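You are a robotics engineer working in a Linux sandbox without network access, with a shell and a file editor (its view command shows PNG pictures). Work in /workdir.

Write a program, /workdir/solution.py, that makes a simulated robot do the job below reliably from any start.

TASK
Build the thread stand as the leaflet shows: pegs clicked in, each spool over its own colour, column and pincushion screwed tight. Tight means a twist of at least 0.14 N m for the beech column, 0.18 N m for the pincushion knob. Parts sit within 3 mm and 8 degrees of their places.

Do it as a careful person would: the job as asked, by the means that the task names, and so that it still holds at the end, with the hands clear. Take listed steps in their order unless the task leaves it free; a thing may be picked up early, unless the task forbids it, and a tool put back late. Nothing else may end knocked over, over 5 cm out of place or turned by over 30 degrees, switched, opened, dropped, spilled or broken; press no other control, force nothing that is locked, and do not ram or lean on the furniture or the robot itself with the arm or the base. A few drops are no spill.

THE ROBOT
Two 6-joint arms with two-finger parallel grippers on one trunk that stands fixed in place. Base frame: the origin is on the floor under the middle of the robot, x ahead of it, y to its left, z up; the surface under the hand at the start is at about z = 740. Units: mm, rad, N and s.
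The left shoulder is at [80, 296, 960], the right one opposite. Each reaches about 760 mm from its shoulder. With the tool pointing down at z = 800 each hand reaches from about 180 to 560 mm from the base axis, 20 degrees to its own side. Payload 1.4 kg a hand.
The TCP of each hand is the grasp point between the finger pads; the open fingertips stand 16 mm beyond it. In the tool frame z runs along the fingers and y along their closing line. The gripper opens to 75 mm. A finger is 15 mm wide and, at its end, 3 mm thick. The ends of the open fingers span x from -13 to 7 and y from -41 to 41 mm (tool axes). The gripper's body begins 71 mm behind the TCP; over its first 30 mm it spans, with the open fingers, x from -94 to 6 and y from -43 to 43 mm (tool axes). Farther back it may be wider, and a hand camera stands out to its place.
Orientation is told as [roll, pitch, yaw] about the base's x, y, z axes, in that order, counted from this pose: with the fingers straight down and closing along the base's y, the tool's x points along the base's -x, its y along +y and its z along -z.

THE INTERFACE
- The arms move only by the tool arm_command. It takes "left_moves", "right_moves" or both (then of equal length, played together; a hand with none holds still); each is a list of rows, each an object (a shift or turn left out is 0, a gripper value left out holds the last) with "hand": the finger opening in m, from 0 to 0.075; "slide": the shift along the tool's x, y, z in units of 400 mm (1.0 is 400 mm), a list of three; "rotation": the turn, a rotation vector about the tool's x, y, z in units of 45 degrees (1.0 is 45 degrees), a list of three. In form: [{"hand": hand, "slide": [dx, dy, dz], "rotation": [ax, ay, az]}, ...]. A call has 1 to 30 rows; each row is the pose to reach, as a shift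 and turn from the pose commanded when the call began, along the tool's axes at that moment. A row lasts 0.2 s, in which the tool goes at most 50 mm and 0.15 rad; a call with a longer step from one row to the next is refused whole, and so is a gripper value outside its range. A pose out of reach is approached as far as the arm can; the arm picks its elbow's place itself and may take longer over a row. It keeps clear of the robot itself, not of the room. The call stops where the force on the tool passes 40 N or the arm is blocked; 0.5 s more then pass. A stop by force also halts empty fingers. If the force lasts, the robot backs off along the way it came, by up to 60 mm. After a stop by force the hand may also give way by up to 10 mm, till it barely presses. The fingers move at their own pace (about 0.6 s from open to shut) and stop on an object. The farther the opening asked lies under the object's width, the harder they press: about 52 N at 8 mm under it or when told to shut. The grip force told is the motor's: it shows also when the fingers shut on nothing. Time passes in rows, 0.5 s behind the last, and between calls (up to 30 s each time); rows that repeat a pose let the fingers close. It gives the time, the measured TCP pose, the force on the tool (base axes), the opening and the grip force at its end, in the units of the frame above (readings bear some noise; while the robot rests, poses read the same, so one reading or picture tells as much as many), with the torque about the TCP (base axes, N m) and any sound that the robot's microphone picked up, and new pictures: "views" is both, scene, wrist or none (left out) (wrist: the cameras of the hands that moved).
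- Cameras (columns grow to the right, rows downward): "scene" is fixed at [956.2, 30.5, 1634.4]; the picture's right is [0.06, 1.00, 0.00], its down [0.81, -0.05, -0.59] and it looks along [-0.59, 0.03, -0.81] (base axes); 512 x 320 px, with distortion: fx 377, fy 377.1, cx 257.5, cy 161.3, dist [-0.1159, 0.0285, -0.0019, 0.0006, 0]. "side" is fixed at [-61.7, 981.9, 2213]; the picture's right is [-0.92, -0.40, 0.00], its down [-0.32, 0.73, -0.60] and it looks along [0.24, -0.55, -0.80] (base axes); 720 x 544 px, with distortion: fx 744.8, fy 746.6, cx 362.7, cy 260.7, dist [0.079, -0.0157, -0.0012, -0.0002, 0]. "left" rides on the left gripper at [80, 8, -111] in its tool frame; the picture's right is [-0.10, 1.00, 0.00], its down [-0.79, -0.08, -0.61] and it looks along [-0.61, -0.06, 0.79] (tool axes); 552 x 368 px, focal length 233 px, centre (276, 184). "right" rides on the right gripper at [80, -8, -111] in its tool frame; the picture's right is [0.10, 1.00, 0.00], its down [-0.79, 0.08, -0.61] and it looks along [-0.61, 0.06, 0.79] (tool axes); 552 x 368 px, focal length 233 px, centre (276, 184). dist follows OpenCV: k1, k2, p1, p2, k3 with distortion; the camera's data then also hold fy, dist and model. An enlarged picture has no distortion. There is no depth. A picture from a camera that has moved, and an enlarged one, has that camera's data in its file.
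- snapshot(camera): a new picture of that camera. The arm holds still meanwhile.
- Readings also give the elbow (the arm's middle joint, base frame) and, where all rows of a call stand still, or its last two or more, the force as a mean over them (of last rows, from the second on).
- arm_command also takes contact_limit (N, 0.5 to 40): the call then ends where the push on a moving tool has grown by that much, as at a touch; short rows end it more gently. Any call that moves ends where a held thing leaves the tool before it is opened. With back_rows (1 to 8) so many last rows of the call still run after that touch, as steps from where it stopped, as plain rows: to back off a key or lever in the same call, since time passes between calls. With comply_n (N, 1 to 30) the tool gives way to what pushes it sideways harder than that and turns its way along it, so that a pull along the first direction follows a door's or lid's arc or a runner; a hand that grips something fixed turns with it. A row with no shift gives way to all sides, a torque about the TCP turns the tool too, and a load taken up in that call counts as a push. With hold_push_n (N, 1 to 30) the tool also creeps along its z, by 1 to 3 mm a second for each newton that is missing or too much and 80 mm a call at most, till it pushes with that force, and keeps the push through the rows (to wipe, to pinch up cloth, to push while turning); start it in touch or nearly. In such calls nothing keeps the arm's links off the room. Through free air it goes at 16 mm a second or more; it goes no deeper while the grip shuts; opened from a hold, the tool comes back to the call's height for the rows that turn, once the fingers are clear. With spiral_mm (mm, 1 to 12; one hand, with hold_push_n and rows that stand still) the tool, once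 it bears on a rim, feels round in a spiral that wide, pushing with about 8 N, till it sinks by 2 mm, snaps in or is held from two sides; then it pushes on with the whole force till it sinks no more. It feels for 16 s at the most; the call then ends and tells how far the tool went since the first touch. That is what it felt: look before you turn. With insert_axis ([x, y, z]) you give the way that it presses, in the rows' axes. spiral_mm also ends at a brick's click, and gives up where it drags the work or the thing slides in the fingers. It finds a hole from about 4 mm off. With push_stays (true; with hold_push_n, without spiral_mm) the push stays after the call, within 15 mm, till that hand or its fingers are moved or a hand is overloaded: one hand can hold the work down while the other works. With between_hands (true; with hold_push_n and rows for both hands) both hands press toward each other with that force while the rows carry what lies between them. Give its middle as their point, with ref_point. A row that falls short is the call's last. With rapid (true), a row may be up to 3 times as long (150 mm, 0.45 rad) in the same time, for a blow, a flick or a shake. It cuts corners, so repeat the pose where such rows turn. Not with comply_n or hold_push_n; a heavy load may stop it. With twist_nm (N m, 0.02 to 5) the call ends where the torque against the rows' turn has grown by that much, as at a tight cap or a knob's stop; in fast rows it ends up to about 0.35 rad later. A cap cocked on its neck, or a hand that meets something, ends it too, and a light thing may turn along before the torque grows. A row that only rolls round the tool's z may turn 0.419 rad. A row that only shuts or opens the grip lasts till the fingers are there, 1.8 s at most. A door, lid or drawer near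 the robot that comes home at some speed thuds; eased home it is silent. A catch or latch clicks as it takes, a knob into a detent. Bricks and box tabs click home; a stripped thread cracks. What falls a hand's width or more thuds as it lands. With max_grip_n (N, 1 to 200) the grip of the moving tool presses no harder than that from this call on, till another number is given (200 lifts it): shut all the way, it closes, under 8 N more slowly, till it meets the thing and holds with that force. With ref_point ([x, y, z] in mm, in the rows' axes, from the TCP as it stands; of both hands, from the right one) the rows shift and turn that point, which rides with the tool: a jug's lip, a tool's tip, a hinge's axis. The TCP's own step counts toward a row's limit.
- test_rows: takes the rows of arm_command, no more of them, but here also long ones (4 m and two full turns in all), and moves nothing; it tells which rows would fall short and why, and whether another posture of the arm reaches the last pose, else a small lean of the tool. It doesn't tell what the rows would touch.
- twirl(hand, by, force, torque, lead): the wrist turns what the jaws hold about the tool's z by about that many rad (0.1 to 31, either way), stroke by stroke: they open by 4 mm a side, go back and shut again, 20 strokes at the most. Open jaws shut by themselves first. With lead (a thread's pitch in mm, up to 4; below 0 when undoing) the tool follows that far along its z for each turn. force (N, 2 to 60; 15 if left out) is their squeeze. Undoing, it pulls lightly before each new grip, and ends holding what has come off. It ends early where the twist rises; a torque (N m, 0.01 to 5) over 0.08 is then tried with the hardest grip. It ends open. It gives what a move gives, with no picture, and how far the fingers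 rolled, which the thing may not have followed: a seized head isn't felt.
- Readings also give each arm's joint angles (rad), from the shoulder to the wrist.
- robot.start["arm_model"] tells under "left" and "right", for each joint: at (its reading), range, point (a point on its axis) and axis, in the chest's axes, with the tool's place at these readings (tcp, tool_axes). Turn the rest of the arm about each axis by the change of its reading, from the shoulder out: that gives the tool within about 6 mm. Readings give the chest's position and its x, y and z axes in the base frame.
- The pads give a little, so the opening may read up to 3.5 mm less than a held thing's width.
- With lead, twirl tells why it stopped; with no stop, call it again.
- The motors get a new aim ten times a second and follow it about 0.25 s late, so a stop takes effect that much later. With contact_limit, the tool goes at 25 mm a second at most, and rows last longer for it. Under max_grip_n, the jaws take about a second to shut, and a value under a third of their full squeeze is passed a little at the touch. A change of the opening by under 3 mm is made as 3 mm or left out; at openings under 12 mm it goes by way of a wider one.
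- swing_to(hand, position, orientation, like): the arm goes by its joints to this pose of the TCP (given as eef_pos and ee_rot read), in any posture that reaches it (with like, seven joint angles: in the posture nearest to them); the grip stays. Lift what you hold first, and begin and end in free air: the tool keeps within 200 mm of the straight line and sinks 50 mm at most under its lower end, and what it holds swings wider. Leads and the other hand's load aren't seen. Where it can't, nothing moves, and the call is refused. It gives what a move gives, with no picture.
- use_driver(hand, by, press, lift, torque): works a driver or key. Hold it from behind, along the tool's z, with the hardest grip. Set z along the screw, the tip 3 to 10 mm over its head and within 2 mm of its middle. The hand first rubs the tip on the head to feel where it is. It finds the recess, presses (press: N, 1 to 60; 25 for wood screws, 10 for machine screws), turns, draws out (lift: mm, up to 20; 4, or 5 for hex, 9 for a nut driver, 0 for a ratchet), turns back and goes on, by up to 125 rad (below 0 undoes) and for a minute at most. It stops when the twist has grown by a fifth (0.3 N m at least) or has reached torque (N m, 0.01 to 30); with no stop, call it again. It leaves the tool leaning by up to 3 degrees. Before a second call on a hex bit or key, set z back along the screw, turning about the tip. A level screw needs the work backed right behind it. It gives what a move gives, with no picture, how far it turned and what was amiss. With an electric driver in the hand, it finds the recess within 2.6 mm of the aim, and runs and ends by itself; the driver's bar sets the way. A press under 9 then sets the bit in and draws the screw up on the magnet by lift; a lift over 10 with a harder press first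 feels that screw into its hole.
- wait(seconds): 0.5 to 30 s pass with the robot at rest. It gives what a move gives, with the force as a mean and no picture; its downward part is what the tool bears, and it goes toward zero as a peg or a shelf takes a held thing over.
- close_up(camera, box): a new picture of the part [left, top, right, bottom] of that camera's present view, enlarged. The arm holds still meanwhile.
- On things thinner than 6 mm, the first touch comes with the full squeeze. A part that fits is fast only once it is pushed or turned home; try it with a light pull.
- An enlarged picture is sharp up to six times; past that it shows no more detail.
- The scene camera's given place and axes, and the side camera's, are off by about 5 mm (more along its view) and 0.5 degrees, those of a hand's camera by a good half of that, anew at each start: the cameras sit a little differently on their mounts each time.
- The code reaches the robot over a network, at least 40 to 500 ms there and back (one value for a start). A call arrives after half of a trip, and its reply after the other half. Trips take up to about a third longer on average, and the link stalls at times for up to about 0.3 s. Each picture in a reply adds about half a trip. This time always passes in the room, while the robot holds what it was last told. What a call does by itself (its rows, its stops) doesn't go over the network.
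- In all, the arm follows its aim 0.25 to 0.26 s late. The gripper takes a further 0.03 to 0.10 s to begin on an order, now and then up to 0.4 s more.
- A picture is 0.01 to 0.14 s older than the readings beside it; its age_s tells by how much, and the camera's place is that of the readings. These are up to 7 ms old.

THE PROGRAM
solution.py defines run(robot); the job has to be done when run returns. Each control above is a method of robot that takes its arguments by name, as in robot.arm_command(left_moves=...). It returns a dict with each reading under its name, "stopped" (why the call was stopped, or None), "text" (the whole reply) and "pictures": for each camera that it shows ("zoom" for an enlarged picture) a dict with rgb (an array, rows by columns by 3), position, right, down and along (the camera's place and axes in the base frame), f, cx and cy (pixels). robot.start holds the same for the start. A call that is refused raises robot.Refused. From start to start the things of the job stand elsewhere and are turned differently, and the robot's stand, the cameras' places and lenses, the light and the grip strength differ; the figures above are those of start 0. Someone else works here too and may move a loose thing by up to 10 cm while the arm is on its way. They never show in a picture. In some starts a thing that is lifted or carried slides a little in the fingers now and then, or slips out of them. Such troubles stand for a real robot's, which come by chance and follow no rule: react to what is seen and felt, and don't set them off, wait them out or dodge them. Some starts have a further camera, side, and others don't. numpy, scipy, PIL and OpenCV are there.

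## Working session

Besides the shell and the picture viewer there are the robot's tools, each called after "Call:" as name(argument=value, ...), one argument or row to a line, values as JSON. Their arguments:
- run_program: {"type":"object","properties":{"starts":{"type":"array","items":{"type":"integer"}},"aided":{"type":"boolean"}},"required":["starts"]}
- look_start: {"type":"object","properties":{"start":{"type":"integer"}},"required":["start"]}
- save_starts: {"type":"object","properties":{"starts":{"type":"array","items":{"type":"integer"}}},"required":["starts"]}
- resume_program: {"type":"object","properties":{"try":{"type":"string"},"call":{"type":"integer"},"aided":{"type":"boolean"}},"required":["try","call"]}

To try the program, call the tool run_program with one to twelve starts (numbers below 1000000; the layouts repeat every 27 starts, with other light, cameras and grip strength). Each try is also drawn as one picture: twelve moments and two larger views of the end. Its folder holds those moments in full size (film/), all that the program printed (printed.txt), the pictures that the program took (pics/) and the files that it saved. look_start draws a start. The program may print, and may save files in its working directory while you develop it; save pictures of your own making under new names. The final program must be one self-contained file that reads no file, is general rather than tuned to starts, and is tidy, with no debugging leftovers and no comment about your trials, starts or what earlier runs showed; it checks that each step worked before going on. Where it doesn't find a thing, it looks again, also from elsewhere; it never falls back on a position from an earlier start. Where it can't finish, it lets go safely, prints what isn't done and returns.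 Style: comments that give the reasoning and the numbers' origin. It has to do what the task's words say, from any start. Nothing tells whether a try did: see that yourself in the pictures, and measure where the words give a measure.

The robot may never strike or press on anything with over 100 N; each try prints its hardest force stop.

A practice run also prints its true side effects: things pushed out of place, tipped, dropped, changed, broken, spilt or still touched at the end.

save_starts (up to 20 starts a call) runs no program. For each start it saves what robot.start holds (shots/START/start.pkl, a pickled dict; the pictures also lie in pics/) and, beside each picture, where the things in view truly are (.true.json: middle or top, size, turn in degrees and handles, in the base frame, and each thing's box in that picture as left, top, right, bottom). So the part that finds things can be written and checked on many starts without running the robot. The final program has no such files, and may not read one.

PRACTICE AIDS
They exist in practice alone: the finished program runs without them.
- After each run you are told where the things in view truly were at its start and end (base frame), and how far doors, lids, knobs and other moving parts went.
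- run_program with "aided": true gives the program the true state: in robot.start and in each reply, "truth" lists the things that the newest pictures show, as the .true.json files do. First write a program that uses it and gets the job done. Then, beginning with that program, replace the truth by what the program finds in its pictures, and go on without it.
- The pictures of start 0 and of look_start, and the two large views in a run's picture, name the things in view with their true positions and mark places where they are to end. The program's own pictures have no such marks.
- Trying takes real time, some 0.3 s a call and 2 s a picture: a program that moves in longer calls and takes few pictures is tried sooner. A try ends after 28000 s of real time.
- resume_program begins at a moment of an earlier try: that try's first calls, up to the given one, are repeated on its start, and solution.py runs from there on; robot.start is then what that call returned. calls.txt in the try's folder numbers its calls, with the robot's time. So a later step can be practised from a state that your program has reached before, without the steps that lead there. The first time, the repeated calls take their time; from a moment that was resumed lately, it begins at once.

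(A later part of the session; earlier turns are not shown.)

Call:
run_program(
  starts=[0,1,7,12],
  aided=true,
)

```text
start 0: the program ran to its end; ended at 1987 s after 1023 calls; force stops 1, the hardest at 42 N; side effects: none; picture: runs/026_start0/film.png
truly, at the start (base frame, mm): thread stand base middle [443.0, 81.0, 760.0], turned 92.0 degrees; cotton spool middle [465.0, -230.0, 764.0], turned 163.0 degrees; cotton spool middle [432.0, -152.0, 764.0], turned 121.0 degrees; cotton spool middle [553.0, -238.0, 764.0], turned 16.0 degrees; cotton spool middle [560.0, -296.0, 764.0], turned -127.0 degrees; cotton spool middle [348.0, -185.0, 764.0], turned 80.0 degrees; bobbin shelf middle [536.0, 305.0, 757.0], turned -68.0 degrees; pink bobbin middle [386.0, -108.0, 758.0], turned -173.0 degrees; pink bobbin middle [416.0, -326.0, 750.0], turned -180.0 degrees; pink bobbin middle [334.0, -301.0, 750.0], turned -86.0 degrees; beech column middle [547.0, 435.0, 796.0], turned -88.0 degrees; spool peg middle [347.0, 435.0, 780.0], turned -88.0 degrees; spool peg middle [349.0, 350.0, 780.0], turned -88.0 degrees; spool peg middle [352.0, 265.0, 780.0], turned -88.0 degrees; spool peg middle [428.0, 397.0, 780.0], turned -88.0 degrees; spool peg middle [431.0, 307.0, 780.0], turned -88.0 degrees
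truly, at the end (base frame, mm): thread stand base middle [443.0, 80.0, 760.0], turned 86.0 degrees; cotton spool middle [506.0, 77.0, 803.0], turned -130.0 degrees; cotton spool middle [466.0, 138.0, 803.0], turned 178.0 degrees; cotton spool middle [395.0, 120.0, 803.0], turned 63.0 degrees; cotton spool middle [391.0, 47.0, 803.0], turned -16.0 degrees; cotton spool middle [459.0, 21.0, 803.0], turned 83.0 degrees; bobbin shelf middle [443.0, 80.0, 849.0], turned -154.0 degrees; pink bobbin middle [463.0, 108.0, 849.0], turned -115.0 degrees; pink bobbin middle [458.0, 48.0, 849.0], turned -107.0 degrees; pink bobbin middle [408.0, 82.0, 849.0], turned -52.0 degrees; beech column middle [443.0, 80.0, 818.0], turned -135.0 degrees; spool peg middle [391.0, 47.0, 797.0], turned -171.0 degrees; spool peg middle [396.0, 120.0, 798.0], turned -65.0 degrees; spool peg middle [459.0, 20.0, 798.0], turned -125.0 degrees; spool peg middle [466.0, 138.0, 798.0], turned -79.0 degrees; spool peg middle [505.0, 77.0, 798.0], turned -126.0 degrees
Setback: the left arm was stopped: stopped in row 2 (left hand): the force on the tool passed its limit at 42 N (the readings are from after the stop); the commanded pose is now the measured one.
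Setback: the left arm was stopped: out of reach.
The yellow spool isn't where it was expected; looking for it.
Setback: the yellow spool has turned up elsewhere.
Setback: the pincushion is tight but not down.
The thread stand is built.

start 1: the program ran to its end; ended at 1727 s after 926 calls; force stops 0; side effects: none; picture: runs/026_start1/film.png
truly, at the start (base frame, mm): thread stand base middle [505.0, 45.0, 760.0], turned -86.0 degrees; cotton spool middle [510.0, -274.0, 764.0], turned -140.0 degrees; cotton spool middle [344.0, -111.0, 760.0], turned -165.0 degrees; cotton spool middle [606.0, -296.0, 764.0], turned 179.0 degrees; cotton spool middle [382.0, -245.0, 764.0], turned 37.0 degrees; cotton spool middle [386.0, -329.0, 764.0], turned 167.0 degrees; bobbin shelf middle [594.0, 278.0, 757.0], turned -68.0 degrees; pink bobbin middle [536.0, -198.0, 750.0], turned 144.0 degrees; pink bobbin middle [579.0, -229.0, 750.0], turned -164.0 degrees; pink bobbin middle [548.0, -354.0, 750.0], turned 1.0 degrees; beech column middle [606.0, 408.0, 796.0], turned -88.0 degrees; spool peg middle [406.0, 408.0, 780.0], turned -88.0 degrees; spool peg middle [408.0, 323.0, 780.0], turned -88.0 degrees; spool peg middle [410.0, 238.0, 780.0], turned -88.0 degrees; spool peg middle [487.0, 370.0, 780.0], turned -88.0 degrees; spool peg middle [489.0, 280.0, 780.0], turned -88.0 degrees
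truly, at the end (base frame, mm): thread stand base middle [505.0, 44.0, 760.0], turned -86.0 degrees; cotton spool middle [444.0, 39.0, 803.0], turned -103.0 degrees; cotton spool middle [490.0, -16.0, 803.0], turned -151.0 degrees; cotton spool middle [558.0, 12.0, 803.0], turned -136.0 degrees; cotton spool middle [552.0, 84.0, 803.0], turned 38.0 degrees; cotton spool middle [481.0, 102.0, 803.0], turned -152.0 degrees; bobbin shelf middle [506.0, 44.0, 849.0], turned -90.0 degrees; pink bobbin middle [488.0, 75.0, 849.0], turned 173.0 degrees; pink bobbin middle [541.0, 44.0, 849.0], turned -143.0 degrees; pink bobbin middle [489.0, 14.0, 849.0], turned 56.0 degrees; beech column middle [505.0, 44.0, 818.0], turned -143.0 degrees; spool peg middle [482.0, 101.0, 798.0], turned -93.0 degrees; spool peg middle [552.0, 84.0, 798.0], turned -125.0 degrees; spool peg middle [490.0, -16.0, 798.0], turned -118.0 degrees; spool peg middle [443.0, 40.0, 798.0], turned 146.0 degrees; spool peg middle [558.0, 11.0, 798.0], turned -125.0 degrees
The base isn't where it was expected; looking for it.
Setback: the base has been found again.
Setback: the pincushion is tight but not down.
The thread stand is built.

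start 7: the program ran to its end; ended at 2133 s after 1070 calls; force stops 0; side effects: none; picture: runs/026_start7/film.png
truly, at the start (base frame, mm): thread stand base middle [364.0, 42.0, 760.0], turned 162.0 degrees; cotton spool middle [316.0, -182.0, 764.0], turned -92.0 degrees; cotton spool middle [458.0, -153.0, 764.0], turned -91.0 degrees; cotton spool middle [350.0, -324.0, 764.0], turned -23.0 degrees; cotton spool middle [294.0, -315.0, 764.0], turned 133.0 degrees; cotton spool middle [253.0, -208.0, 764.0], turned 100.0 degrees; bobbin shelf middle [456.0, 309.0, 757.0], turned -72.0 degrees; pink bobbin middle [445.0, -111.0, 750.0], turned -19.0 degrees; pink bobbin middle [376.0, -271.0, 750.0], turned 136.0 degrees; pink bobbin middle [308.0, -251.0, 750.0], turned -13.0 degrees; beech column middle [475.0, 438.0, 796.0], turned -92.0 degrees; spool peg middle [276.0, 450.0, 780.0], turned -92.0 degrees; spool peg middle [273.0, 365.0, 780.0], turned -92.0 degrees; spool peg middle [269.0, 280.0, 780.0], turned -92.0 degrees; spool peg middle [354.0, 407.0, 780.0], turned -92.0 degrees; spool peg middle [351.0, 317.0, 780.0], turned -92.0 degrees
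truly, at the end (base frame, mm): thread stand base middle [364.0, 41.0, 760.0], turned 159.0 degrees; cotton spool middle [386.0, 99.0, 803.0], turned -64.0 degrees; cotton spool middle [315.0, 80.0, 803.0], turned -55.0 degrees; cotton spool middle [311.0, 7.0, 803.0], turned 7.0 degrees; cotton spool middle [380.0, -19.0, 803.0], turned -171.0 degrees; cotton spool middle [425.0, 38.0, 803.0], turned 129.0 degrees; bobbin shelf middle [363.0, 41.0, 849.0], turned -27.0 degrees; pink bobbin middle [378.0, 72.0, 849.0], turned 36.0 degrees; pink bobbin middle [328.0, 39.0, 849.0], turned -149.0 degrees; pink bobbin middle [327.0, 39.0, 861.0], turned 176.0 degrees; beech column middle [364.0, 41.0, 818.0], turned -151.0 degrees; spool peg middle [316.0, 80.0, 798.0], turned 114.0 degrees; spool peg middle [386.0, 99.0, 798.0], turned -177.0 degrees; spool peg middle [312.0, 7.0, 798.0], turned -80.0 degrees; spool peg middle [379.0, -19.0, 798.0], turned -89.0 degrees; spool peg middle [426.0, 37.0, 798.0], turned -64.0 degrees
Setback: the pincushion is tight but not down.
Not done: pincushion.

start 12: the program ran to its end; ended at 2114 s after 1012 calls; force stops 0; side effects: none; picture: runs/026_start12/film.png
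truly, at the start (base frame, mm): thread stand base middle [321.0, -3.0, 760.0], turned -36.0 degrees; cotton spool middle [280.0, -239.0, 764.0], turned -87.0 degrees; cotton spool middle [325.0, -196.0, 764.0], turned -28.0 degrees; cotton spool middle [380.0, -353.0, 764.0], turned -167.0 degrees; cotton spool middle [471.0, -300.0, 764.0], turned -60.0 degrees; cotton spool middle [319.0, -359.0, 764.0], turned 41.0 degrees; bobbin shelf middle [479.0, 259.0, 757.0], turned -70.0 degrees; pink bobbin middle [209.0, -212.0, 750.0], turned 175.0 degrees; pink bobbin middle [339.0, -299.0, 750.0], turned -127.0 degrees; pink bobbin middle [373.0, -247.0, 750.0], turned -168.0 degrees; beech column middle [493.0, 389.0, 796.0], turned -90.0 degrees; spool peg middle [293.0, 393.0, 780.0], turned -90.0 degrees; spool peg middle [294.0, 308.0, 780.0], turned -90.0 degrees; spool peg middle [294.0, 223.0, 780.0], turned -90.0 degrees; spool peg middle [373.0, 353.0, 780.0], turned -90.0 degrees; spool peg middle [374.0, 263.0, 780.0], turned -90.0 degrees
truly, at the end (base frame, mm): thread stand base middle [321.0, -3.0, 760.0], turned -36.0 degrees; cotton spool middle [285.0, -53.0, 804.0], turned -177.0 degrees; cotton spool middle [358.0, -54.0, 804.0], turned -11.0 degrees; cotton spool middle [379.0, 16.0, 803.0], turned -104.0 degrees; cotton spool middle [321.0, 59.0, 803.0], turned -7.0 degrees; cotton spool middle [262.0, 16.0, 803.0], turned 119.0 degrees; bobbin shelf middle [321.0, -2.0, 849.0], turned -36.0 degrees; pink bobbin middle [296.0, 22.0, 849.0], turned 170.0 degrees; pink bobbin middle [341.0, 26.0, 849.0], turned -44.0 degrees; pink bobbin middle [335.0, -34.0, 849.0], turned 175.0 degrees; beech column middle [321.0, -3.0, 818.0], turned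 153.0 degrees; spool peg middle [358.0, -53.0, 798.0], turned 167.0 degrees; spool peg middle [285.0, -53.0, 798.0], turned 156.0 degrees; spool peg middle [380.0, 17.0, 798.0], turned -79.0 degrees; spool peg middle [321.0, 59.0, 798.0], turned -118.0 degrees; spool peg middle [262.0, 16.0, 798.0], turned 179.0 degrees
Setback: the bobbin can't be taken as planned.
Setback: the bobbin can't be lined up with its seat.
Setback: the pincushion is tight but not down.
The thread stand is built.
```

View /workdir/runs/026_start1/film.png

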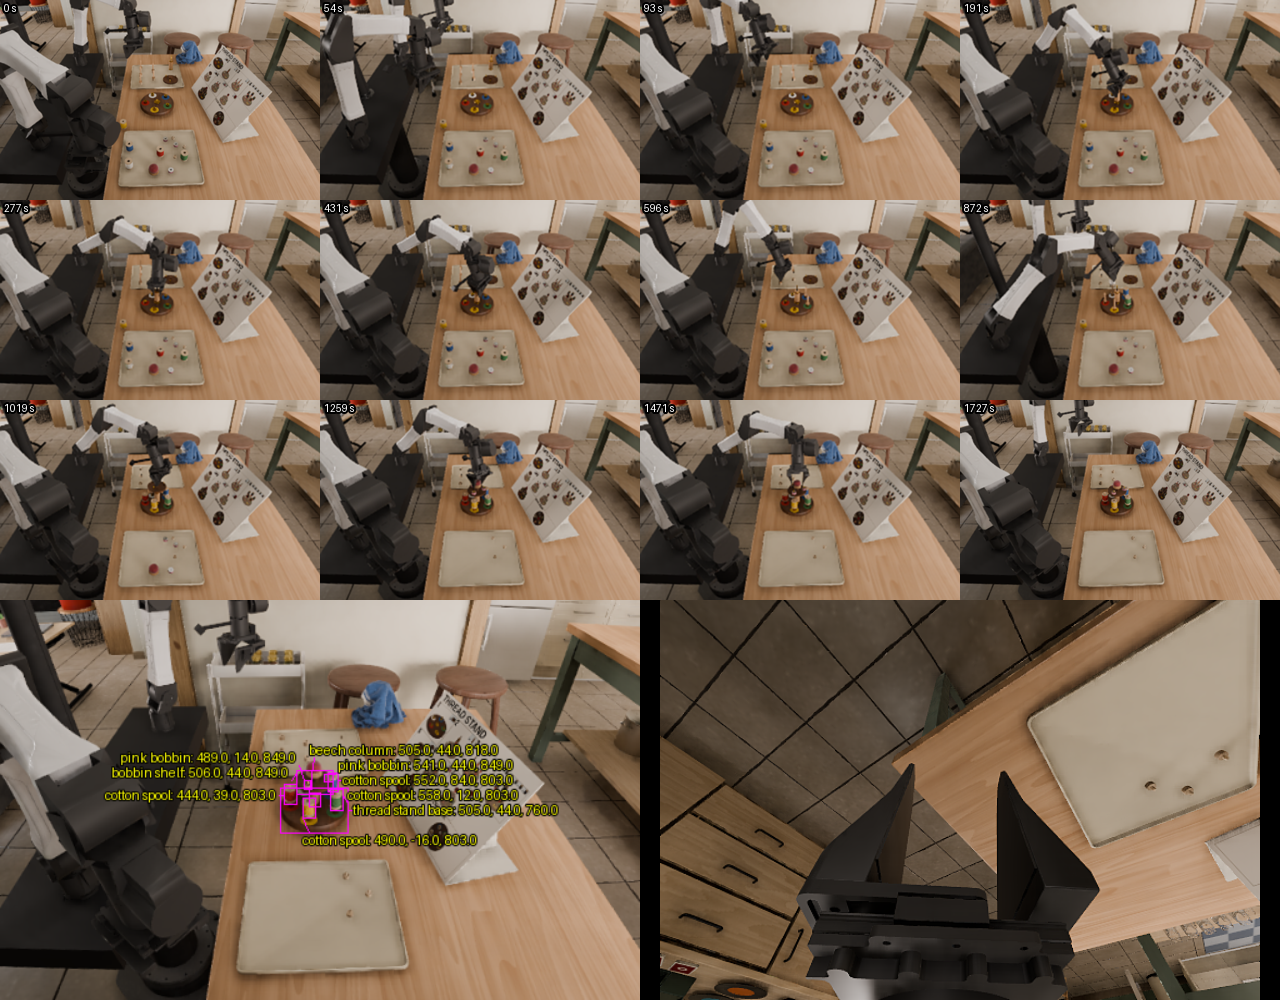

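```bash
cd /workdir && cp -r src src_026 && cat src/p8_skills.py src/p9_job.py
```

```text
# ---------------------------------------------------------------------------------------- taking and leaving

def shut(arm, kind):
    """Closes the fingers, and tells whether they have a part of this kind between them."""
    arm.relax(0)
    note("   shut", kind.name, arm.opening)  #dev
    return abs(arm.opening + 1.3 - kind.width) < 2.2          # the pads give by 1.3 mm


def over(pose, thing):
    """The tool's pose straight above this one at which the fingertips are clear of a thing."""
    lowest = carry(pose, finger_points(thing.kind.width))[:, 2].min()
    return shift(max(thing.solids()[:, 4].max() + 14 - lowest, 0) * Z) @ pose


def leave(arm, part):
    """Opens the fingers round a part and draws them up."""
    arm.relax(part.kind.width + RELEASE_PLAY)
    if arm.held:
        arm.held = None
        part.attach(None)
    arm.line(over(arm.pose, part))


def miss(bench, thing):
    """A part isn't where it was thought to be: forgets it and searches for it."""
    print(f"The {thing} isn't where it was expected; looking for it.")
    bench.things.remove(thing)
    hunt(bench, thing.kind, thing.colour, thing.middle)
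    raise Setback(f"the {thing} has turned up elsewhere")


def pick(bench, hold):
    """Takes a loose part. It is sighted from just above, and once more between the open fingers."""
    arm, thing, kind = hold.arm, hold.thing, hold.thing.kind
    bench.use(arm)
    for attempt in range(4):
        own, cost = rate_picks(bench, arm, thing, hold.lean)
        cost += bool(attempt) * norm(difference(thing.pose @ own, arm.pose)[:, 3:], axis=1)
        if np.isinf(cost.min()):
            raise Setback(f"the {thing} can't be taken as planned")
        grip = own[cost.argmin()]
        step = difference(over(thing.pose @ grip, thing), arm.pose)
        if attempt and norm(step[:2]) < 6 and norm(step[3:]) < 0.12:
            break
        bench.travel(arm, over(thing.pose @ grip, thing), kind.width + PICK_PLAY)
        if not bench.spot(arm, thing, 20):
            miss(bench, thing)
    arm.line(thing.pose @ grip, 9)
    note("   down", err(arm, thing.pose @ grip))  #dev
    if not bench.spot(arm, thing, 4):
        arm.line(over(arm.pose, thing))
        miss(bench, thing)
    arm.aim(pad(hold.lean), carry(thing.pose @ grip, pad(hold.lean)[None])[0], 2.0, leeway=2.0)
    note("   aimed", err(arm, thing.pose @ grip))  #dev
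    if not shut(arm, kind):
        thing.failed.append(arm.pose[:3, 1])
        arm.relax(kind.width + PICK_PLAY)
        arm.line(over(arm.pose, thing))
        raise Setback(f"the fingers didn't get the {thing}")
    if thing.upright and kind not in (PEG, BOBBIN):           # those two may stand on holders
        bench.vacant.append((thing.place, kind.shape.radius))
    # The fingers draw the part into their middle, and square to them.
    grasp = upended(kind, inv(arm.pose) @ thing.pose)
    grasp = about(np.cross(Y, grasp[:3, 2]), grasp[1, 2]) @ grasp
    grasp[1, 3] = 0
    arm.held, arm.source = thing, arm.pose
    thing.host, thing.own, thing.slots, thing.failed = arm, grasp, None, []
    arm.line(shift(30 * Z) @ arm.pose, 8)


def set_down(bench, arm, tool):
    """Lets go of the held part at a pose of the tool at which it touches the ground."""
    bench.use(arm)
    bench.travel(arm, shift(30 * Z) @ tool)
    arm.line(tool, 6, free=False)
    arm.lower(4)
    leave(arm, arm.held)


def stand_on(bench, arm, place):
    """Stands the held part on a vacant place."""
    part = arm.held
    tools, cost = rate_rests(bench, arm, part.kind, part.own, place)
    if np.isinf(cost.min()):
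        raise Setback(f"the {part} can't be set down")
    set_down(bench, arm, tools[cost.argmin()])
    part.pose = shift(place) @ about(Z, yaw_of(part.pose))
    if not bench.spot(arm, part, 25):
        miss(bench, part)


# ---------------------------------------------------------------------------------------- putting parts on

def watch_base(bench, arm, radius=10.0):
    """Measures the base from where the hand is. If it has been moved, finds it, and the step is planned anew."""
    if not bench.spot_base(arm, radius):
        print("The base isn't where it was expected; looking for it.")
        withdraw(bench, arm)
        find_base(bench, arm)
        raise Setback("the base has been found again")


def sight_mouth(bench, arm, seat):
    """Where a seat's mouth is, as this hand's camera sees it now.

    Pegs and shelf have play, so a seat on one of them is measured on that part itself.
    """
    watch_base(bench, arm)
    if seat.host.kind in (PEG, SHELF) and bench.inspect(arm, seat.host) is None:
        seat.under.done = False
        withdraw(bench, arm)
        find_base(bench, arm)
        raise Setback(f"the {seat.host} doesn't show in its place")
    return carry(seat.pose, seat.kind.lead * Z[None])[0]


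def hover(arm, mouth, height):
    """The tool's pose that has the held part upright and ready to be lowered onto a mouth."""
    return arm.poised(shift(mouth) @ about(Z, yaw_of(arm.held.pose)) @ inv(arm.held.own), height)


def line_up(bench, arm, seat, offset):
    """Brings the held part, upright, about 7 mm over the mouth of its seat. Returns where the mouth is."""
    part = arm.held
    for _ in range(8):
        bench.gauge(arm)
        foot = part.own[:3, 3]
        mouth = sight_mouth(bench, arm, seat) + arm.pose[:3, :2] @ offset * (1, 1, 0)
        q = arm.solve(foot, mouth)
        aside = 260 * norm((q - arm.q)[[PITCH, YAW]])
        note("   line_up aside %.1f tilt %.1f height %.1f" % (aside, np.degrees(tilt_of(arm.tool(q) @ part.own)), part.place[2] - mouth[2]))  #dev
        if aside > 6 or tilt_of(arm.tool(q) @ part.own) > 0.035 or not 3 < part.place[2] - mouth[2] < 13:
            arm.line(hover(arm, mouth, 8), 6)
            continue
        arm.aim(foot, mouth, 0.5, height=7, leeway=3.5)
        note("   aimed", 260 * (arm.solve(foot, mouth) - arm.q)[[PITCH, YAW]])  #dev
        if aside < 2.5:
            return mouth
    raise Setback(f"the {part} can't be lined up with its seat")


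def enter(arm, mouth):
    """Lowers the held part onto a mouth and coaxes it in with 4 N. Tells whether it has sunk in.

    The chamfers draw it in from 2 mm off, and it then sinks by 3 mm or more. The camera may misjudge the
    depth by 2 mm, but not what the coaxing adds to it; so that counts twice.
    """
    part = arm.held
    arm.lower(part.place[2] - mouth[2] + min(part.kind.lead / 2.2, 8))
    note("   lowered", part.place - mouth, arm.force)  #dev
    depth = first = mouth[2] - part.place[2]
    if depth < 4.5:
        arm.press(4, part.own[:3, 3], wiggle=1.0)
        note("   coaxed", part.place - mouth, arm.force)  #dev
        depth = mouth[2] - part.place[2]
    if 2 * depth - first > 3.3:
        return True
    # It stands on the rim. That tells its height, and so how far it is along the camera's line of sight.
    ray = part.place - arm.locate(arm.lens[:3, 3])
    part.pose = shift(ray * depth / ray[2]) @ part.pose
    return False


def click_in(bench, arm, seat, mouth):
    """Presses a peg harder and harder till its catch is heard to snap, or its collar is seen to be down."""
    peg = arm.held
    for force in range(8, 33, 3):                    # push fits take 5 to about 25 N
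        try:
            arm.press(force, peg.own[:3, 3])
        except Setback:
            if not snapped(arm):
                raise
        note("   pressed", force, peg.place - mouth, arm.force, snapped(arm))  #dev
        if snapped(arm):
            return True
        if norm((peg.place - mouth)[:2]) > 6:        # it is on the rim after all, and swings in the fingers
            break
    arm.relax()
    bench.gauge(arm)
    depth = sight_mouth(bench, arm, seat) - peg.place
    note("   no snap", depth)  #dev
    return depth[2] > PEG.lead - 2.5 and norm(depth[:2]) < 3


def snapped(arm):
    return "snap" in arm.heard or "click" in arm.heard


def slide_on(arm, seat):
    """Takes a part that has found its pin down along it, to just above its seat."""
    part = arm.held
    goal = shift([*part.place[:2], seat.pose[2, 3] + seat.kind.drop - 1]) @ about(Z, yaw_of(part.pose))
    goal[:2, 3] = (goal[:2, 3] + seat.pose[:2, 3]) / 2
    if part.place[2] > goal[2, 3] + 2:
        arm.line(goal @ inv(part.own), 6, free=False)
    note("   slid", part.place - seat.pose[:3, 3], arm.force)  #dev
    if part.place[2] > goal[2, 3] + 4:
        arm.press(4, part.own[:3, 3], wiggle=1.0)
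        note("   coaxed", part.place - seat.pose[:3, 3], arm.force)  #dev


def put(bench, arm, seat):
    """Puts the held part on its seat and lets go of it."""
    part, kind = arm.held, seat.kind
    bench.use(arm)
    bench.gauge(arm)
    tools, cost = rate_places(bench, arm, kind, part.own, seat.pose)
    if np.isinf(cost.min()):
        raise Setback(f"the {part} can't be put on as it is held")
    bench.travel(arm, arm.poised(shift(kind.lead * Z) @ tools[cost.argmin()], 20))
    # The camera is least sure along its line of sight, so later tries feel along the tool's x first.
    for offset in ((0, 0), (0, 0), (0, 0), (1.5, 0), (-1.5, 0), (0, 1.3), (0, -1.3), (3, 0), (-3, 0)):
        mouth, arm.heard = line_up(bench, arm, seat, offset), ""
        if enter(arm, mouth):
            watch_base(bench, arm)
            if kind is not PEG or click_in(bench, arm, seat, mouth):
                break
        note("   MISSED", offset)  #dev
        arm.line(shift(15 * Z) @ arm.pose, 6, free=False)
    else:
        raise Setback(f"the {part} doesn't go on")
    if kind is not PEG:
        slide_on(arm, seat)
    yaw = kind.least_turn(yaw_of(inv(seat.pose) @ part.pose))
    seat.part, arm.held, part.host, part.own, part.home = part, None, seat.host, seat.own @ about(Z, yaw), seat.own
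    leave(arm, part)


def excess(bench, arm, seat):
    """How far a part stands above its seat. If it shows there from no side, the seat is open again."""
    part, heights = seat.part, []
    for yaw, high in ((None, 8), (0.8, seat.kind.lead), (-0.8, seat.kind.lead)):
        if yaw:
            bench.face(arm, part.middle, 230, yaw, 0.4)
        watch_base(bench, arm, 15)
        if seat.host.kind is SHELF:                  # it may have spun
            bench.inspect(arm, seat.host)
        height = bench.inspect(arm, part, high)
        note("   excess", height)  #dev
        if height is not None:
            heights.append(height)
            if height < HOME:
                break
    if not heights:
        seat.part = None
        miss(bench, part)
    return heights[-1]


def reach_for(bench, arm, part, lean, yaw):
    """Takes the open fingers down round a mounted part."""
    bench.use(arm)
    bench.travel(arm, over(shift(part.place) @ grips(part.kind, lean, yaw), part), part.kind.width + RELEASE_PLAY)
    for _ in range(2):
        watch_base(bench, arm, 15)
        goal = shift(part.place + part.kind.drop / 2 * Z) @ grips(part.kind, lean, yaw)
        if norm(difference(goal, arm.pose)[:2]) < 4:
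            break
        arm.line(over(goal, part))
    arm.line(goal, 9)


def press_home(bench, seat):
    """Takes a part that has stuck on its way down, and presses it on."""
    part = seat.part
    arm, lean, yaw = best_grip(bench, part)
    reach_for(bench, arm, part, lean, yaw)
    if shut(arm, part.kind):
        arm.press(25 if part.kind is PEG else 8, pad(lean), wiggle=1.0)
    leave(arm, part)


# ---------------------------------------------------------------------------------------- turning

def turning(bench, part, push, piece):
    """Turns a mounted part clockwise, stroke after stroke, pressing it down. Yields the arm after each piece."""
    kind = part.kind
    arm, lean, first, last = best_stroke(bench, part)
    note("   strokes", arm.side, np.degrees([lean, first, last]))  #dev
    count = max(1, round((first - last) / piece))
    piece = (first - last) / count
    reach_for(bench, arm, part, lean, first)
    while shut(arm, kind):
        axis, start = shift(part.place), arm.pose
        for done in range(count):
            angles = -piece * (done + ease(int(piece / 0.09) + 2))
            arm.bear_along(arm.joints(axis @ about(Z, angles) @ inv(axis) @ start), push, pad(lean))
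            note("   piece", done, err(arm, axis @ about(Z, angles[-1]) @ inv(axis) @ start), state(arm))  #dev
            yield arm, piece
        arm.relax(kind.width + RELEASE_PLAY)
        watch_base(bench, arm, 20)
        yaws = last + (first - last) * ease(int((first - last) / 0.09) + 2)
        arm.glide(arm.joints(shift(part.place + kind.drop / 2 * Z) @ grips(kind, lean, yaws)))
    raise Setback(f"the fingers didn't get the {part}")


def screw(bench, seat):
    """Screws a part down till the twist is well past what counts as tight."""
    part, turned, idle = seat.part, 0.0, []
    for arm, piece in turning(bench, part, 7.0, 0.5):
        turned += piece
        twist = arm.moment[2] - np.median(idle or [0.15])
        if twist > 1.6 * part.kind.twist or turned > 60:
            break
        idle.append(arm.moment[2])
    note("   screwed", turned, twist, "crack" in arm.heard)  #dev
    leave(arm, part)
    if turned > 60:
        raise Setback(f"the {part} doesn't get tight")


def turn_base(bench, column, angle):
    """Turns the base clockwise by its column, which only tightens that further."""
    for arm, piece in turning(bench, column, 0.0, 0.3):
        bench.base.pose, bench.base.slots = bench.base.pose @ about(Z, -piece), None
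        angle -= piece
        if angle < piece / 2:
            break
    leave(arm, column)
    watch_base(bench, arm, 25)


def true_up(bench, seat):
    """Turns the shelf, which spins freely on the column, till its pins stand as the leaflet shows them."""
    shelf = seat.part
    arm, lean, yaw = best_grip(bench, shelf, -seat.skew)
    reach_for(bench, arm, shelf, lean, yaw)
    if shut(arm, SHELF):
        watch_base(bench, arm)
        bench.inspect(arm, shelf)
        axis = shift(shelf.place)
        turns = axis @ about(Z, -seat.skew * ease(8)) @ inv(axis)
        arm.glide(arm.joints(turns @ arm.pose), free=False)
        shelf.pose = turns[-1] @ shelf.pose
    leave(arm, shelf)
    watch_base(bench, arm)
    bench.inspect(arm, shelf)
    note("   trued", np.degrees(seat.skew))  #dev


def withdraw(bench, arm):
    """Takes a hand, with what it holds, straight up till it is higher than the stand."""
    if arm.gripping and not arm.held:
        arm.relax(arm.opening + RELEASE_PLAY)
    lowest = carry(arm.pose, bench.bulk(arm, arm.WIDEST))[:, 2].min()
    if lowest < bench.top + 15:
        arm.line(shift((bench.top + 20 - lowest) * Z) @ arm.pose, free=False)


# ---------------------------------------------------------------------------------------- the job

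EASY = 5.0          # a transfer that costs more than this is worth turning the base for
SKEW = 0.06         # the shelf is left turned by no more than this: less than half of the 8 degrees allowed
PATIENCE = 14       # the steps that may pass without a part being finished


def leaflet(bench):
    """All seats in the leaflet's order. The heights are those of the faces that the parts come to rest on."""
    colours = bench.discs or list(HUES)
    column = Seat(COLUMN, bench.base, 3.3 * Z)
    pegs = [Seat(PEG, bench.base, socket + 1.3 * Z) for socket in SOCKETS]
    spools = [Seat(SPOOL, peg, 19 * Z, colour) for peg, colour in zip(pegs, colours)]
    # In the leaflet's view from above, one of the shelf's pins is opposite the red spool.
    shelf = Seat(SHELF, column, 70.6 * Z, yaw=np.pi + 2 * np.pi / 5 * colours.index("red"))
    bobbins = [Seat(BOBBIN, shelf, pin + 6.9 * Z) for pin in SHELF_PINS]
    return [column, *pegs, *spools, shelf, *bobbins, Seat(CUSHION, column, 92.6 * Z)]


def helpful_turn(bench, seats, options, present):
    """The least turn of the base that makes a seat easy, or else the one that helps most; None if none helps."""
    pose, best = bench.base.pose, (present - 2, None)
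    for angle in np.arange(0.3, 2 * np.pi, 0.3):
        bench.base.pose = pose @ about(Z, -angle)
        found = transfers(bench, seats, options)
        if found and found[0][0] < best[0] - 0.3:
            best = (found[0][0], angle)
        if best[1] and best[0] < EASY - 2:
            break
    bench.base.pose = pose
    return best[1]


def vacancies(bench, thing):
    """The places where a part can stand."""
    radius, solids = thing.kind.shape.radius, bench.solids(thing)
    return [place for place, size in bench.vacant
            if size > radius - 6 and gap(place[None] + 5 * Z, solids) > radius + 10
            and (thing.host or not thing.upright or norm(place - thing.place) > 30)]


def stop_over(bench, seats, options):
    """Stands a part that can't go straight to its seat on the vacant place from which it goes on best."""
    ways = []
    for thing in {hold.thing for hold in options}:
        for place in vacancies(bench, thing):
            cost, hold = cheapest([hold for hold in options if hold.thing is thing],
                                  lambda hold: rate_rests(bench, hold.arm, thing.kind, hold.grasp, place))
            if hold:
                onward = transfers(bench, seats, holds(bench, [Thing(thing.kind, shift(place), thing.colour)]))
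                ways.append((cost + (onward[0][0] if onward else 20), hold, place))
    if not ways:
        raise Setback(f"no way is found to bring the {seats[0]} to its place")
    _, hold, place = min(ways, key=lambda way: way[0])
    note("stop over", hold.thing, hold.arm.side, hold.lean, place)  #dev
    if not hold.arm.held:
        pick(bench, hold)
        bench.gauge(hold.arm)
    stand_on(bench, hold.arm, place)


def finish(bench, seat):
    """Makes sure that a part which has been put on is home, and tight if it is screwed."""
    if seat.kind.twist:
        screw(bench, seat)
    if excess(bench, bench.working, seat) >= HOME:
        if seat.kind.twist:
            raise Setback(f"the {seat} is tight but not down")
        press_home(bench, seat)
    else:
        seat.done = True
        print(f"The {seat} is on.")


def advance(bench, seats):
    """Takes one step towards filling the open seats of the kind that comes first."""
    kind = next(seat.kind for seat in seats if not seat.done)
    shelf = next(seat for seat in seats if seat.kind is SHELF)
    seats = [seat for seat in seats if seat.kind is kind and not seat.done]
    for seat in seats:
        if seat.part:
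            return finish(bench, seat)
    if kind is CUSHION and abs(shelf.skew) > SKEW and not bench.working.held:
        note("true up", np.degrees(shelf.skew))  #dev
        return true_up(bench, shelf)
    things = [thing for thing in bench.things if any(seat.takes(thing) for seat in seats)]
    if not things:
        return hunt(bench, kind, seats[0].colour)
    options = holds(bench, things)
    # A part that has to be held at more than 45 degrees is first stood up; a peg can't stand.
    direct = [hold for hold in options if kind is PEG or hold.grasp[2, 2] < -0.7]
    found = transfers(bench, seats, direct)
    note("PLAN", kind.name, now(), [(round(cost, 1), hold.arm.side, hold.lean and round(np.degrees(hold.lean))) for cost, hold, _ in found])  #dev
    easy = [one for one in found if one[0] < EASY]
    if direct and not easy and kind in (PEG, SPOOL):
        angle = helpful_turn(bench, seats, direct, found[0][0] if found else np.inf)
        if angle:
            note("turn base", angle)  #dev
            return turn_base(bench, next(thing for thing in bench.things if thing.kind is COLUMN), angle)
    if not found:
        return stop_over(bench, seats, options)
    _, hold, seat = easy[-1] if easy else found[0]        # the hardest first, while it has few neighbours
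    if not hold.arm.held:
        pick(bench, hold)
    put(bench, hold.arm, seat)


def recover(bench):
    """After a setback: takes the working hand up into free air, and searches for what it has lost."""
    arm = bench.working
    if arm is None:
        return
    arm.relax()
    lost = arm.held if arm.held and arm.opening < arm.held.kind.width / 2 else None
    if lost:
        lost.attach(None)
        arm.held = None
    withdraw(bench, arm)
    if lost:
        miss(bench, lost)


def persist(bench, step, finished):
    """Repeats a step, with a recovery after each setback, till finished() holds. Tells whether it came to that."""
    patience, shaken = PATIENCE, False
    while patience > 0 and not finished():
        try:
            if shaken:
                shaken = False
                recover(bench)
            step()
            patience -= 1
        except (Setback, bench.Refused) as setback:
            print(f"Setback: {setback}.")
            note("SETBACK", setback, now())  #dev
            patience, shaken = patience - getattr(setback, "weight", 1), True
    return finished()


def clear_away(bench):
    """Puts back what is still held and takes both hands away from the stand."""
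    for arm in sorted(bench.arms, key=lambda arm: arm is not bench.working):
        withdraw(bench, arm)
        if arm.held:
            set_down(bench, arm, arm.source)
        bench.park(arm)
    bench.clear = True


def run(robot):
    robot = spy(robot)  #dev
    bench = Bench(robot)
    watch(bench)  #dev
    ready = persist(bench, lambda: survey(bench), lambda: bench.surveyed)
    seats = leaflet(bench)
    for count in range(1, len(seats) + 1):
        ready = ready and persist(bench, lambda: advance(bench, seats), lambda: sum(seat.done for seat in seats) >= count)
        ready = ready and not enough(bench, seats)  #dev
    persist(bench, lambda: clear_away(bench), lambda: bench.clear)
    left = [str(seat) for seat in seats if not seat.done]
    print("Not done: " + ", ".join(left) + "." if left else "The thread stand is built.")
    note("END", now())  #dev
```

```bash
cd /workdir; awk '/PLAN pincushion/{f=1} f' runs/026_start1/notes.txt | cut -c1-200 | head -120
```

```text
PLAN pincushion call 654 t=1153 real 1627 [(np.float64(1.3), 'right', 30)]
     #230 spot pincushion sup 0.57 cov 1.00 [-7.9  7.5  2.3] [-0.1  1.  -3.4] 
      new slots pincushion True
     #231 spot pincushion sup 0.63 cov 1.00 [-0.5  0.1  0.2] [-0.2  1.1 -2.9] 
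   down [-1.7 -0.8 -1.6] [-0.1  0.  -0.2]
     #232 spot pincushion sup 0.53 cov 1.00 [-0.4  0.3  1.6] [-0.1  0.9  2. ] 
   aimed [-1.   0.4 -1.2] [ 0.5 -0.2 -4.3]
   shut pincushion 38.2
     #233 held pincushion sup 0.49 cov 0.81 [ 0.4  0.2 -0.2] [-2.3  1.2 -4.3] 
     #234 held pincushion sup 0.57 cov 0.82 [-0.1  0.  -0.3] [ 1.3 -0.7  2. ] 
     #235 base base sup 0.57 cov 0.55 [-0.5  1.   0.3] [-0.  -0.   0.1] T(505 45 760 y-86 t0)
   line_up aside 0.4 tilt 0.7 height 26.0
     #236 held pincushion sup 0.58 cov 0.82 [0. 0. 0.] [ 0. -0. -0.] 
     #237 base base sup 0.56 cov 0.66 [ 0.7 -0.9 -0. ] [-0.   0.1 -0.2] T(505 45 760 y-86 t0)
   line_up aside 2.2 tilt 0.4 height 11.2
   aimed [-0.  -0.2]
   lowered [ 1.1 -0.6  2.9] [-2.8 -2.1  3.1]
   coaxed [1.4 0.9 2.1] [-1.8 -1.8  4.9]
   MISSED (0, 0)
     #238 held pincushion sup 0.42 cov 0.82 [1.2 0.  0.4] [-0.9  3.1 -1.6] 
     #239 base base sup 0.57 cov 0.66 [-0.9 -0.1 -0.3] [-0.1  0.1  0.1] T(505 45 760 y-86 t0)
   line_up aside 2.8 tilt 4.6 height 15.0
     #240 held pincushion sup 0.68 cov 0.82 [ 1.4 -0.4 -4.6] [ 2.8 -2.6  4.1] 
     #241 base base sup 0.55 cov 0.68 [ 0.8 -0.3  0.4] [-0.   0.  -0.1] T(505 45 760 y-86 t0)
   line_up aside 5.5 tilt 3.1 height 2.9
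     #242 held pincushion sup 0.64 cov 0.82 [-0. -0. -0.] [ 0.  0. -0.] 
     #243 base base sup 0.55 cov 0.66 [-0.2  0.  -0.5] [-0.   0.1  0. ] T(505 45 760 y-86 t0)
   line_up aside 2.1 tilt 0.5 height 8.2
   aimed [ 0.4 -0.1]
   lowered [ 0.7 -0.3  1.9] [-6.4 -4.4  2.5]
   coaxed [ 1.2  1.5 -2.5] [-8.1 -5.6  3.9]
     #244 base base sup 0.55 cov 0.66 [0.9 0.6 0.7] [ 0.1 -0.1  0.1] T(505 45 760 y-86 t0)
   slid [-0.9  0.7  8.3] [3.4 1.6 3.3]
   coaxed [-0.4  2.   9. ] [1.  0.2 7. ]
   strokes left [ 20.  30. -90.]
     #245 base base sup 0.50 cov 0.67 [-8.5 -3.2  5. ] [ 0.1 -0.5 -0.4] T(505 45 760 y-86 t0)
      new slots base False
     #246 base base sup 0.49 cov 0.65 [ 1.1 -0.8  1.6] [-0.1 -0.6 -0.1] T(505 45 760 y-86 t0)
   shut pincushion 38.9
   piece 0 [ 5.5  2.6 -4.1] [ 0.4 -0.6  1.4] z 875.8 F [ 9.9 -6.4  7.4] Mz 0.16 w 38.9 lag [  3  -1  51  15 -40 -23]
   piece 1 [ 5.6  3.9 -4.2] [-0.  -0.6  1.6] z 875.7 F [12.4 -8.1  6.3] Mz 0.15 w 38.9 lag [ -1  10  30  36 -28 -23]
   piece 2 [ 4.4  2.1 -2.7] [ 0.4 -0.2  1.1] z 877.2 F [-15.3   7.1   1.8] Mz 0.18 w 38.9 lag [  4  55   7  50 -22 -19]
   piece 3 [-0.7  1.3  1.6] [ 1.4 -0.4  0.2] z 881.5 F [-7.4  1.9  6.6] Mz 0.07 w 38.9 lag [ 15  67   2  23 -31 -14]
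     #247 base base sup 0.40 cov 0.79 [ 0.1 -0.2 -0.3] [ 0.  -0.4  0.3] T(505 44 760 y-86 t0)
   shut pincushion 38.2
   piece 0 [ 6.9  3.  -4.9] [-0.1 -0.9  1.4] z 886.5 F [13.3 -8.7  8. ] Mz 0.14 w 38.2 lag [  0   8  30  39 -37 -21]
   piece 1 [ 6.5  1.9 -4.6] [-0.2 -0.5  1.3] z 886.8 F [-5.7  3.4  3.5] Mz 0.19 w 38.2 lag [  0  63  -2  77 -23 -22]
   piece 2 [ 5.3  2.7 -3.4] [-0.2 -0.3  1.4] z 888.0 F [-13.1   6.8   2.7] Mz 0.12 w 38.2 lag [ -1  69  -8  70 -14 -24]
   piece 3 [-3.5 -0.1  1.9] [1.  0.1 0. ] z 893.3 F [-8.1  2.5  6.9] Mz 0.09 w 38.2 lag [ 17  77  -2  21 -20 -15]
     #248 base base sup 0.41 cov 0.77 [-1.  -0.3  1.9] [-0.  -0.5 -0.3] T(505 44 760 y-86 t0)
   shut pincushion 38.2
   piece 0 [ 3.4  3.3 -4.1] [ 0.3 -0.5  1.3] z 874.2 F [13.8 -8.8  7.5] Mz 0.14 w 38.2 lag [  3  12  26  25 -37 -22]
   piece 1 [ 3.5  4.3 -3.8] [ 0.3 -0.1  1.7] z 874.6 F [-14.9   9.8   2.7] Mz 0.13 w 38.2 lag [  0  69 -11  17 -30 -27]
   piece 2 [ 4.1  6.5 -2.9] [ 0.7 -0.   1.5] z 875.4 F [-13.8   8.3   3.8] Mz 0.16 w 38.2 lag [ -2  68  -5  53 -27 -21]
   piece 3 [0.  5.6 1.9] [ 1.9 -0.4  0.9] z 880.2 F [-15.7   8.    3.9] Mz 0.08 w 38.2 lag [ 10  81 -11  29 -42 -20]
     #249 base base sup 0.40 cov 0.80 [ 0.8 -0.6 -0.7] [-0.  -0.3 -0. ] T(505 44 760 y-86 t0)
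   shut pincushion 39.1
   piece 0 [ 3.7  2.8 -4.8] [-0.1 -0.2  1.2] z 874.1 F [10.9 -6.2  6.9] Mz 0.13 w 38.9 lag [  1   6  36  19 -30 -19]
   piece 1 [ 2.5  4.5 -4.7] [-0.1  0.1  1.3] z 874.2 F [11.1 -6.4  6.2] Mz 0.18 w 38.9 lag [ -2  13  24  29 -21 -20]
   piece 2 [ 2.7  5.7 -3.9] [0.4 0.4 1.7] z 875.1 F [-12.3   6.9   3.4] Mz 0.16 w 38.9 lag [ -2  66 -13  53 -21 -25]
   piece 3 [-1.9  6.2  0.7] [1.8 0.3 1.1] z 879.7 F [-6.4  2.   5.9] Mz 0.11 w 38.9 lag [  8  75 -13  21 -34 -22]
     #250 base base sup 0.39 cov 0.80 [ 0.9  1.6 -0.4] [ 0.1 -0.1  0.1] T(505 44 760 y-86 t0)
   shut pincushion 38.1
   piece 0 [ 4.5  2.7 -4.3] [-0.1 -0.2  1.6] z 873.4 F [13.  -8.   7.5] Mz 0.18 w 38.1 lag [  0   2  46  15 -31 -27]
   piece 1 [ 4.9  3.7 -3.8] [-0.2  0.   1.3] z 873.9 F [-15.6   7.9   3.8] Mz 0.15 w 38.1 lag [ -3  65 -12  17 -19 -19]
   piece 2 [ 3.5  3.  -2.9] [0.3 0.2 1.3] z 874.8 F [-14.9   6.7   1.5] Mz 0.13 w 38.1 lag [  2  59   2  47 -19 -23]
   piece 3 [-1.4  2.5  1.1] [ 1.2 -0.1  0.8] z 878.7 F [-15.7   6.4   4.5] Mz 0.07 w 38.1 lag [ 12  86 -33  42 -27 -22]
     #251 base base sup 0.40 cov 0.81 [-0.2 -0.3  1. ] [ 0.  -0.2 -0.1] T(505 44 760 y-86 t0)
   shut pincushion 38.2
   piece 0 [ 5.8  2.4 -4.4] [-0.4 -0.6  1.6] z 884.2 F [11.6 -7.   6.5] Mz 0.16 w 38.2 lag [ -1   9  31  34 -30 -27]
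   piece 1 [ 4.4  1.6 -4.2] [-0.6  0.1  1.6] z 884.4 F [-11.8   5.9   4.1] Mz 0.15 w 38.2 lag [ -1  71 -19  27 -15 -29]
   piece 2 [ 3.3  3.  -2.6] [-0.1  0.6  1.1] z 886.0 F [-14.6   7.1   1.7] Mz 0.14 w 38.2 lag [ -1  61   9  46  -7 -20]
   piece 3 [-4.4  1.4  2.1] [1.2 0.9 0.7] z 890.6 F [ 5.4 -4.1 12.7] Mz 0.09 w 38.2 lag [ 14  65  21   3 -18 -25]
     #252 base base sup 0.40 cov 0.77 [-2.5 -0.6  2.5] [-0.  -0.5 -0. ] T(505 44 760 y-86 t0)
   shut pincushion 38.8
   piece 0 [ 4.6  3.3 -3.6] [-0.  -0.4  1.4] z 884.6 F [12.2 -8.1  8.1] Mz 0.17 w 38.8 lag [  0   7  39  22 -33 -22]
   piece 1 [ 4.7  6.1 -3. ] [0.  0.1 1.8] z 885.3 F [-14.2   8.6   4.7] Mz 0.17 w 38.8 lag [ -6  75 -13  17 -23 -24]
   piece 2 [ 5.1  7.2 -2.4] [0.5 0.1 1.8] z 885.9 F [-13.4   6.8   3.6] Mz 0.16 w 38.8 lag [ -5  71  -1  59 -23 -23]
   piece 3 [0.4 6.2 2.1] [ 1.7 -0.2  0.9] z 890.4 F [-6.1  2.4  7.5] Mz 0.09 w 38.8 lag [  7  84  -8  34 -33 -17]
     #253 base base sup 0.40 cov 0.79 [ 1.9  0.8 -0.9] [-0.  -0.3  0.1] T(505 44 760 y-86 t0)
   shut pincushion 38.4
   piece 0 [ 4.9  3.1 -4.4] [-0.2 -0.3  1.4] z 874.3 F [11.2 -8.   7.5] Mz 0.14 w 38.4 lag [ -2   5  38  20 -28 -22]
   piece 1 [ 3.7  3.7 -4.7] [-0.2  0.   1.5] z 874.1 F [12.5 -7.7  7.4] Mz 0.14 w 38.4 lag [ -2   7  35  25 -22 -24]
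   piece 2 [ 3.8  4.2 -3.7] [0.5 0.3 1.4] z 875.1 F [-13.7   6.5   2.8] Mz 0.15 w 38.4 lag [  0  61   3  50 -23 -21]
   piece 3 [-0.3  4.2  0.7] [ 1.7 -0.1  0.6] z 879.5 F [-16.2   7.1   2.7] Mz 0.12 w 38.4 lag [ 11  73  -3  26 -36 -15]
     #254 base base sup 0.39 cov 0.80 [ 1.6  1.7 -1.7] [ 0.1 -0.1  0.1] T(505 44 760 y-86 t0)
   shut pincushion 38.6
   piece 0 [ 5.2  1.6 -4.4] [-0.2 -0.9  1.2] z 879.0 F [12.2 -8.   8.4] Mz 0.16 w 38.4 lag [  3  13  23  40 -34 -21]
   piece 1 [ 4.9  2.1 -4.2] [-0.4 -0.5  1.3] z 879.2 F [12.  -6.3  6.6] Mz 0.16 w 38.4 lag [  0  10  30  39 -20 -22]
   piece 2 [ 4.5  1.9 -3.2] [-0.  -0.1  1. ] z 880.2 F [-14.6   7.3   2.2] Mz 0.13 w 38.4 lag [  2  65  -2  59 -14 -19]
   piece 3 [-2.8 -0.6  1.5] [0.6 0.4 0.3] z 884.9 F [-14.8   5.8   4.9] Mz 0.10 w 38.4 lag [ 14  76  -3  24 -13 -19]
     #255 base base sup 0.41 cov 0.79 [-1.5 -1.4  1.9] [-0.  -0.2 -0.1] T(505 44 760 y-86 t0)
   shut pincushion 38.8
   piece 0 [ 4.6  2.8 -4.2] [-0.  -0.5  1.3] z 878.1 F [12.2 -8.5  7.6] Mz 0.17 w 38.8 lag [  1   8  34  24 -34 -22]
   piece 1 [ 3.   2.6 -4.2] [-0.1 -0.1  1.6] z 878.0 F [ 5.9 -2.7  4.6] Mz 0.18 w 38.8 lag [  1  10  32  29 -25 -28]
   piece 2 [ 3.5  4.2 -3. ] [0.6 0.4 1.3] z 879.2 F [-4.9  3.1  6. ] Mz 0.14 w 38.8 lag [  0  58  13  39 -21 -21]
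   piece 3 [-1.   4.1  1.2] [1.  0.1 0.9] z 883.4 F [-14.1   5.5   3.4] Mz 0.10 w 38.8 lag [  7  85 -22  35 -23 -20]
     #256 base base sup 0.40 cov 0.81 [ 0.3 -0.1 -0.6] [-0.  -0.2 -0. ] T(505 44 760 y-86 t0)
   shut pincushion 38.9
   piece 0 [ 5.1  2.3 -4.5] [-0.3 -0.6  1.3] z 882.2 F [13.6 -8.1  6.5] Mz 0.18 w 38.9 lag [  1  10  27  35 -32 -22]
   piece 1 [ 4.3  2.8 -4. ] [-0.2  0.2  1.6] z 882.8 F [-15.2   9.2   4.2] Mz 0.14 w 38.9 lag [ -1  69  -7  17 -20 -26]
   piece 2 [ 3.9  4.4 -2.8] [0.2 0.3 1.4] z 883.9 F [-14.6   6.6   2.6] Mz 0.12 w 38.9 lag [ -2  68   2  52 -15 -21]
   piece 3 [-3.4  2.6  1.9] [1.6 0.4 0.3] z 888.6 F [-7.8  2.   6.9] Mz 0.10 w 38.9 lag [ 14  74   9  10 -26 -16]
     #257 base base sup 0.37 cov 0.78 [-1.6 -0.5  2.3] [-0.2 -0.3 -0. ] T(505 44 760 y-86 t0)
   shut pincushion 38.4
   piece 0 [ 4.1  3.9 -4.3] [-0.2 -0.1  1.8] z 868.7 F [11.8 -8.3  7.4] Mz 0.17 w 38.4 lag [ -2   6  37  16 -30 -27]
   piece 1 [ 4.   6.  -4.3] [-0.1  0.1  1.8] z 868.7 F [ 9.8 -4.7  6.7] Mz 0.19 w 38.4 lag [ -6   9  31  24 -23 -25]
   piece 2 [ 5.6  7.9 -3.8] [0.4 0.2 2.3] z 869.2 F [-11.2   7.    2.7] Mz 0.19 w 38.4 lag [ -8  64 -11  59 -24 -28]
   piece 3 [ 3.6  8.2 -0.4] [ 1.4 -0.2  1.3] z 872.6 F [-15.1   8.3   2.8] Mz 0.12 w 38.4 lag [ -1  70  -8  35 -32 -17]
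     #258 base base sup 0.36 cov 0.79 [ 4.   3.1 -2.7] [-0.2  0.   0.4] T(505 44 760 y-86 t0)
   shut pincushion 38.4
   piece 0 [ 6.   0.7 -4.5] [-0.4 -0.7  1.6] z 882.5 F [15.  -8.2  7.5] Mz 0.14 w 38.4 lag [  3   3  41  31 -33 -30]
   piece 1 [ 6.2 -0.2 -3.9] [-0.6 -0.6  1.1] z 883.1 F [-12.6   7.    3.1] Mz 0.18 w 38.2 lag [  2  71 -14  89 -18 -21]
   piece 2 [ 3.  -1.3 -2.6] [-0.1  0.1  0.9] z 884.4 F [-7.9  4.1  5.1] Mz 0.16 w 38.2 lag [  7  63   9  56 -11 -24]
   piece 3 [-6.5 -4.2  2.7] [ 0.6  0.8 -0.1] z 889.7 F [-13.    4.2   5.1] Mz 0.09 w 38.2 lag [ 22  67  23   6  -7 -20]
     #259 base base sup 0.36 cov 0.78 [-4.3 -3.6  2.1] [-0.2 -0.2 -0.4] T(505 44 760 y-86 t0)
   shut pincushion 38.8
   piece 0 [ 4.   3.3 -4.1] [ 0.1 -0.5  1.6] z 877.9 F [ 9.7 -6.5  6.7] Mz 0.16 w 38.8 lag [  1   9  32  22 -37 -26]
   piece 1 [ 3.1  5.7 -4. ] [0.1 0.1 1.5] z 878.0 F [12.9 -5.7  8. ] Mz 0.16 w 38.8 lag [ -3  10  32  22 -25 -20]
   piece 2 [ 4.7  7.8 -3.3] [0.6 0.2 1.7] z 878.7 F [-10.8   6.6   4.7] Mz 0.14 w 38.8 lag [ -6  69  -4  53 -24 -20]
```

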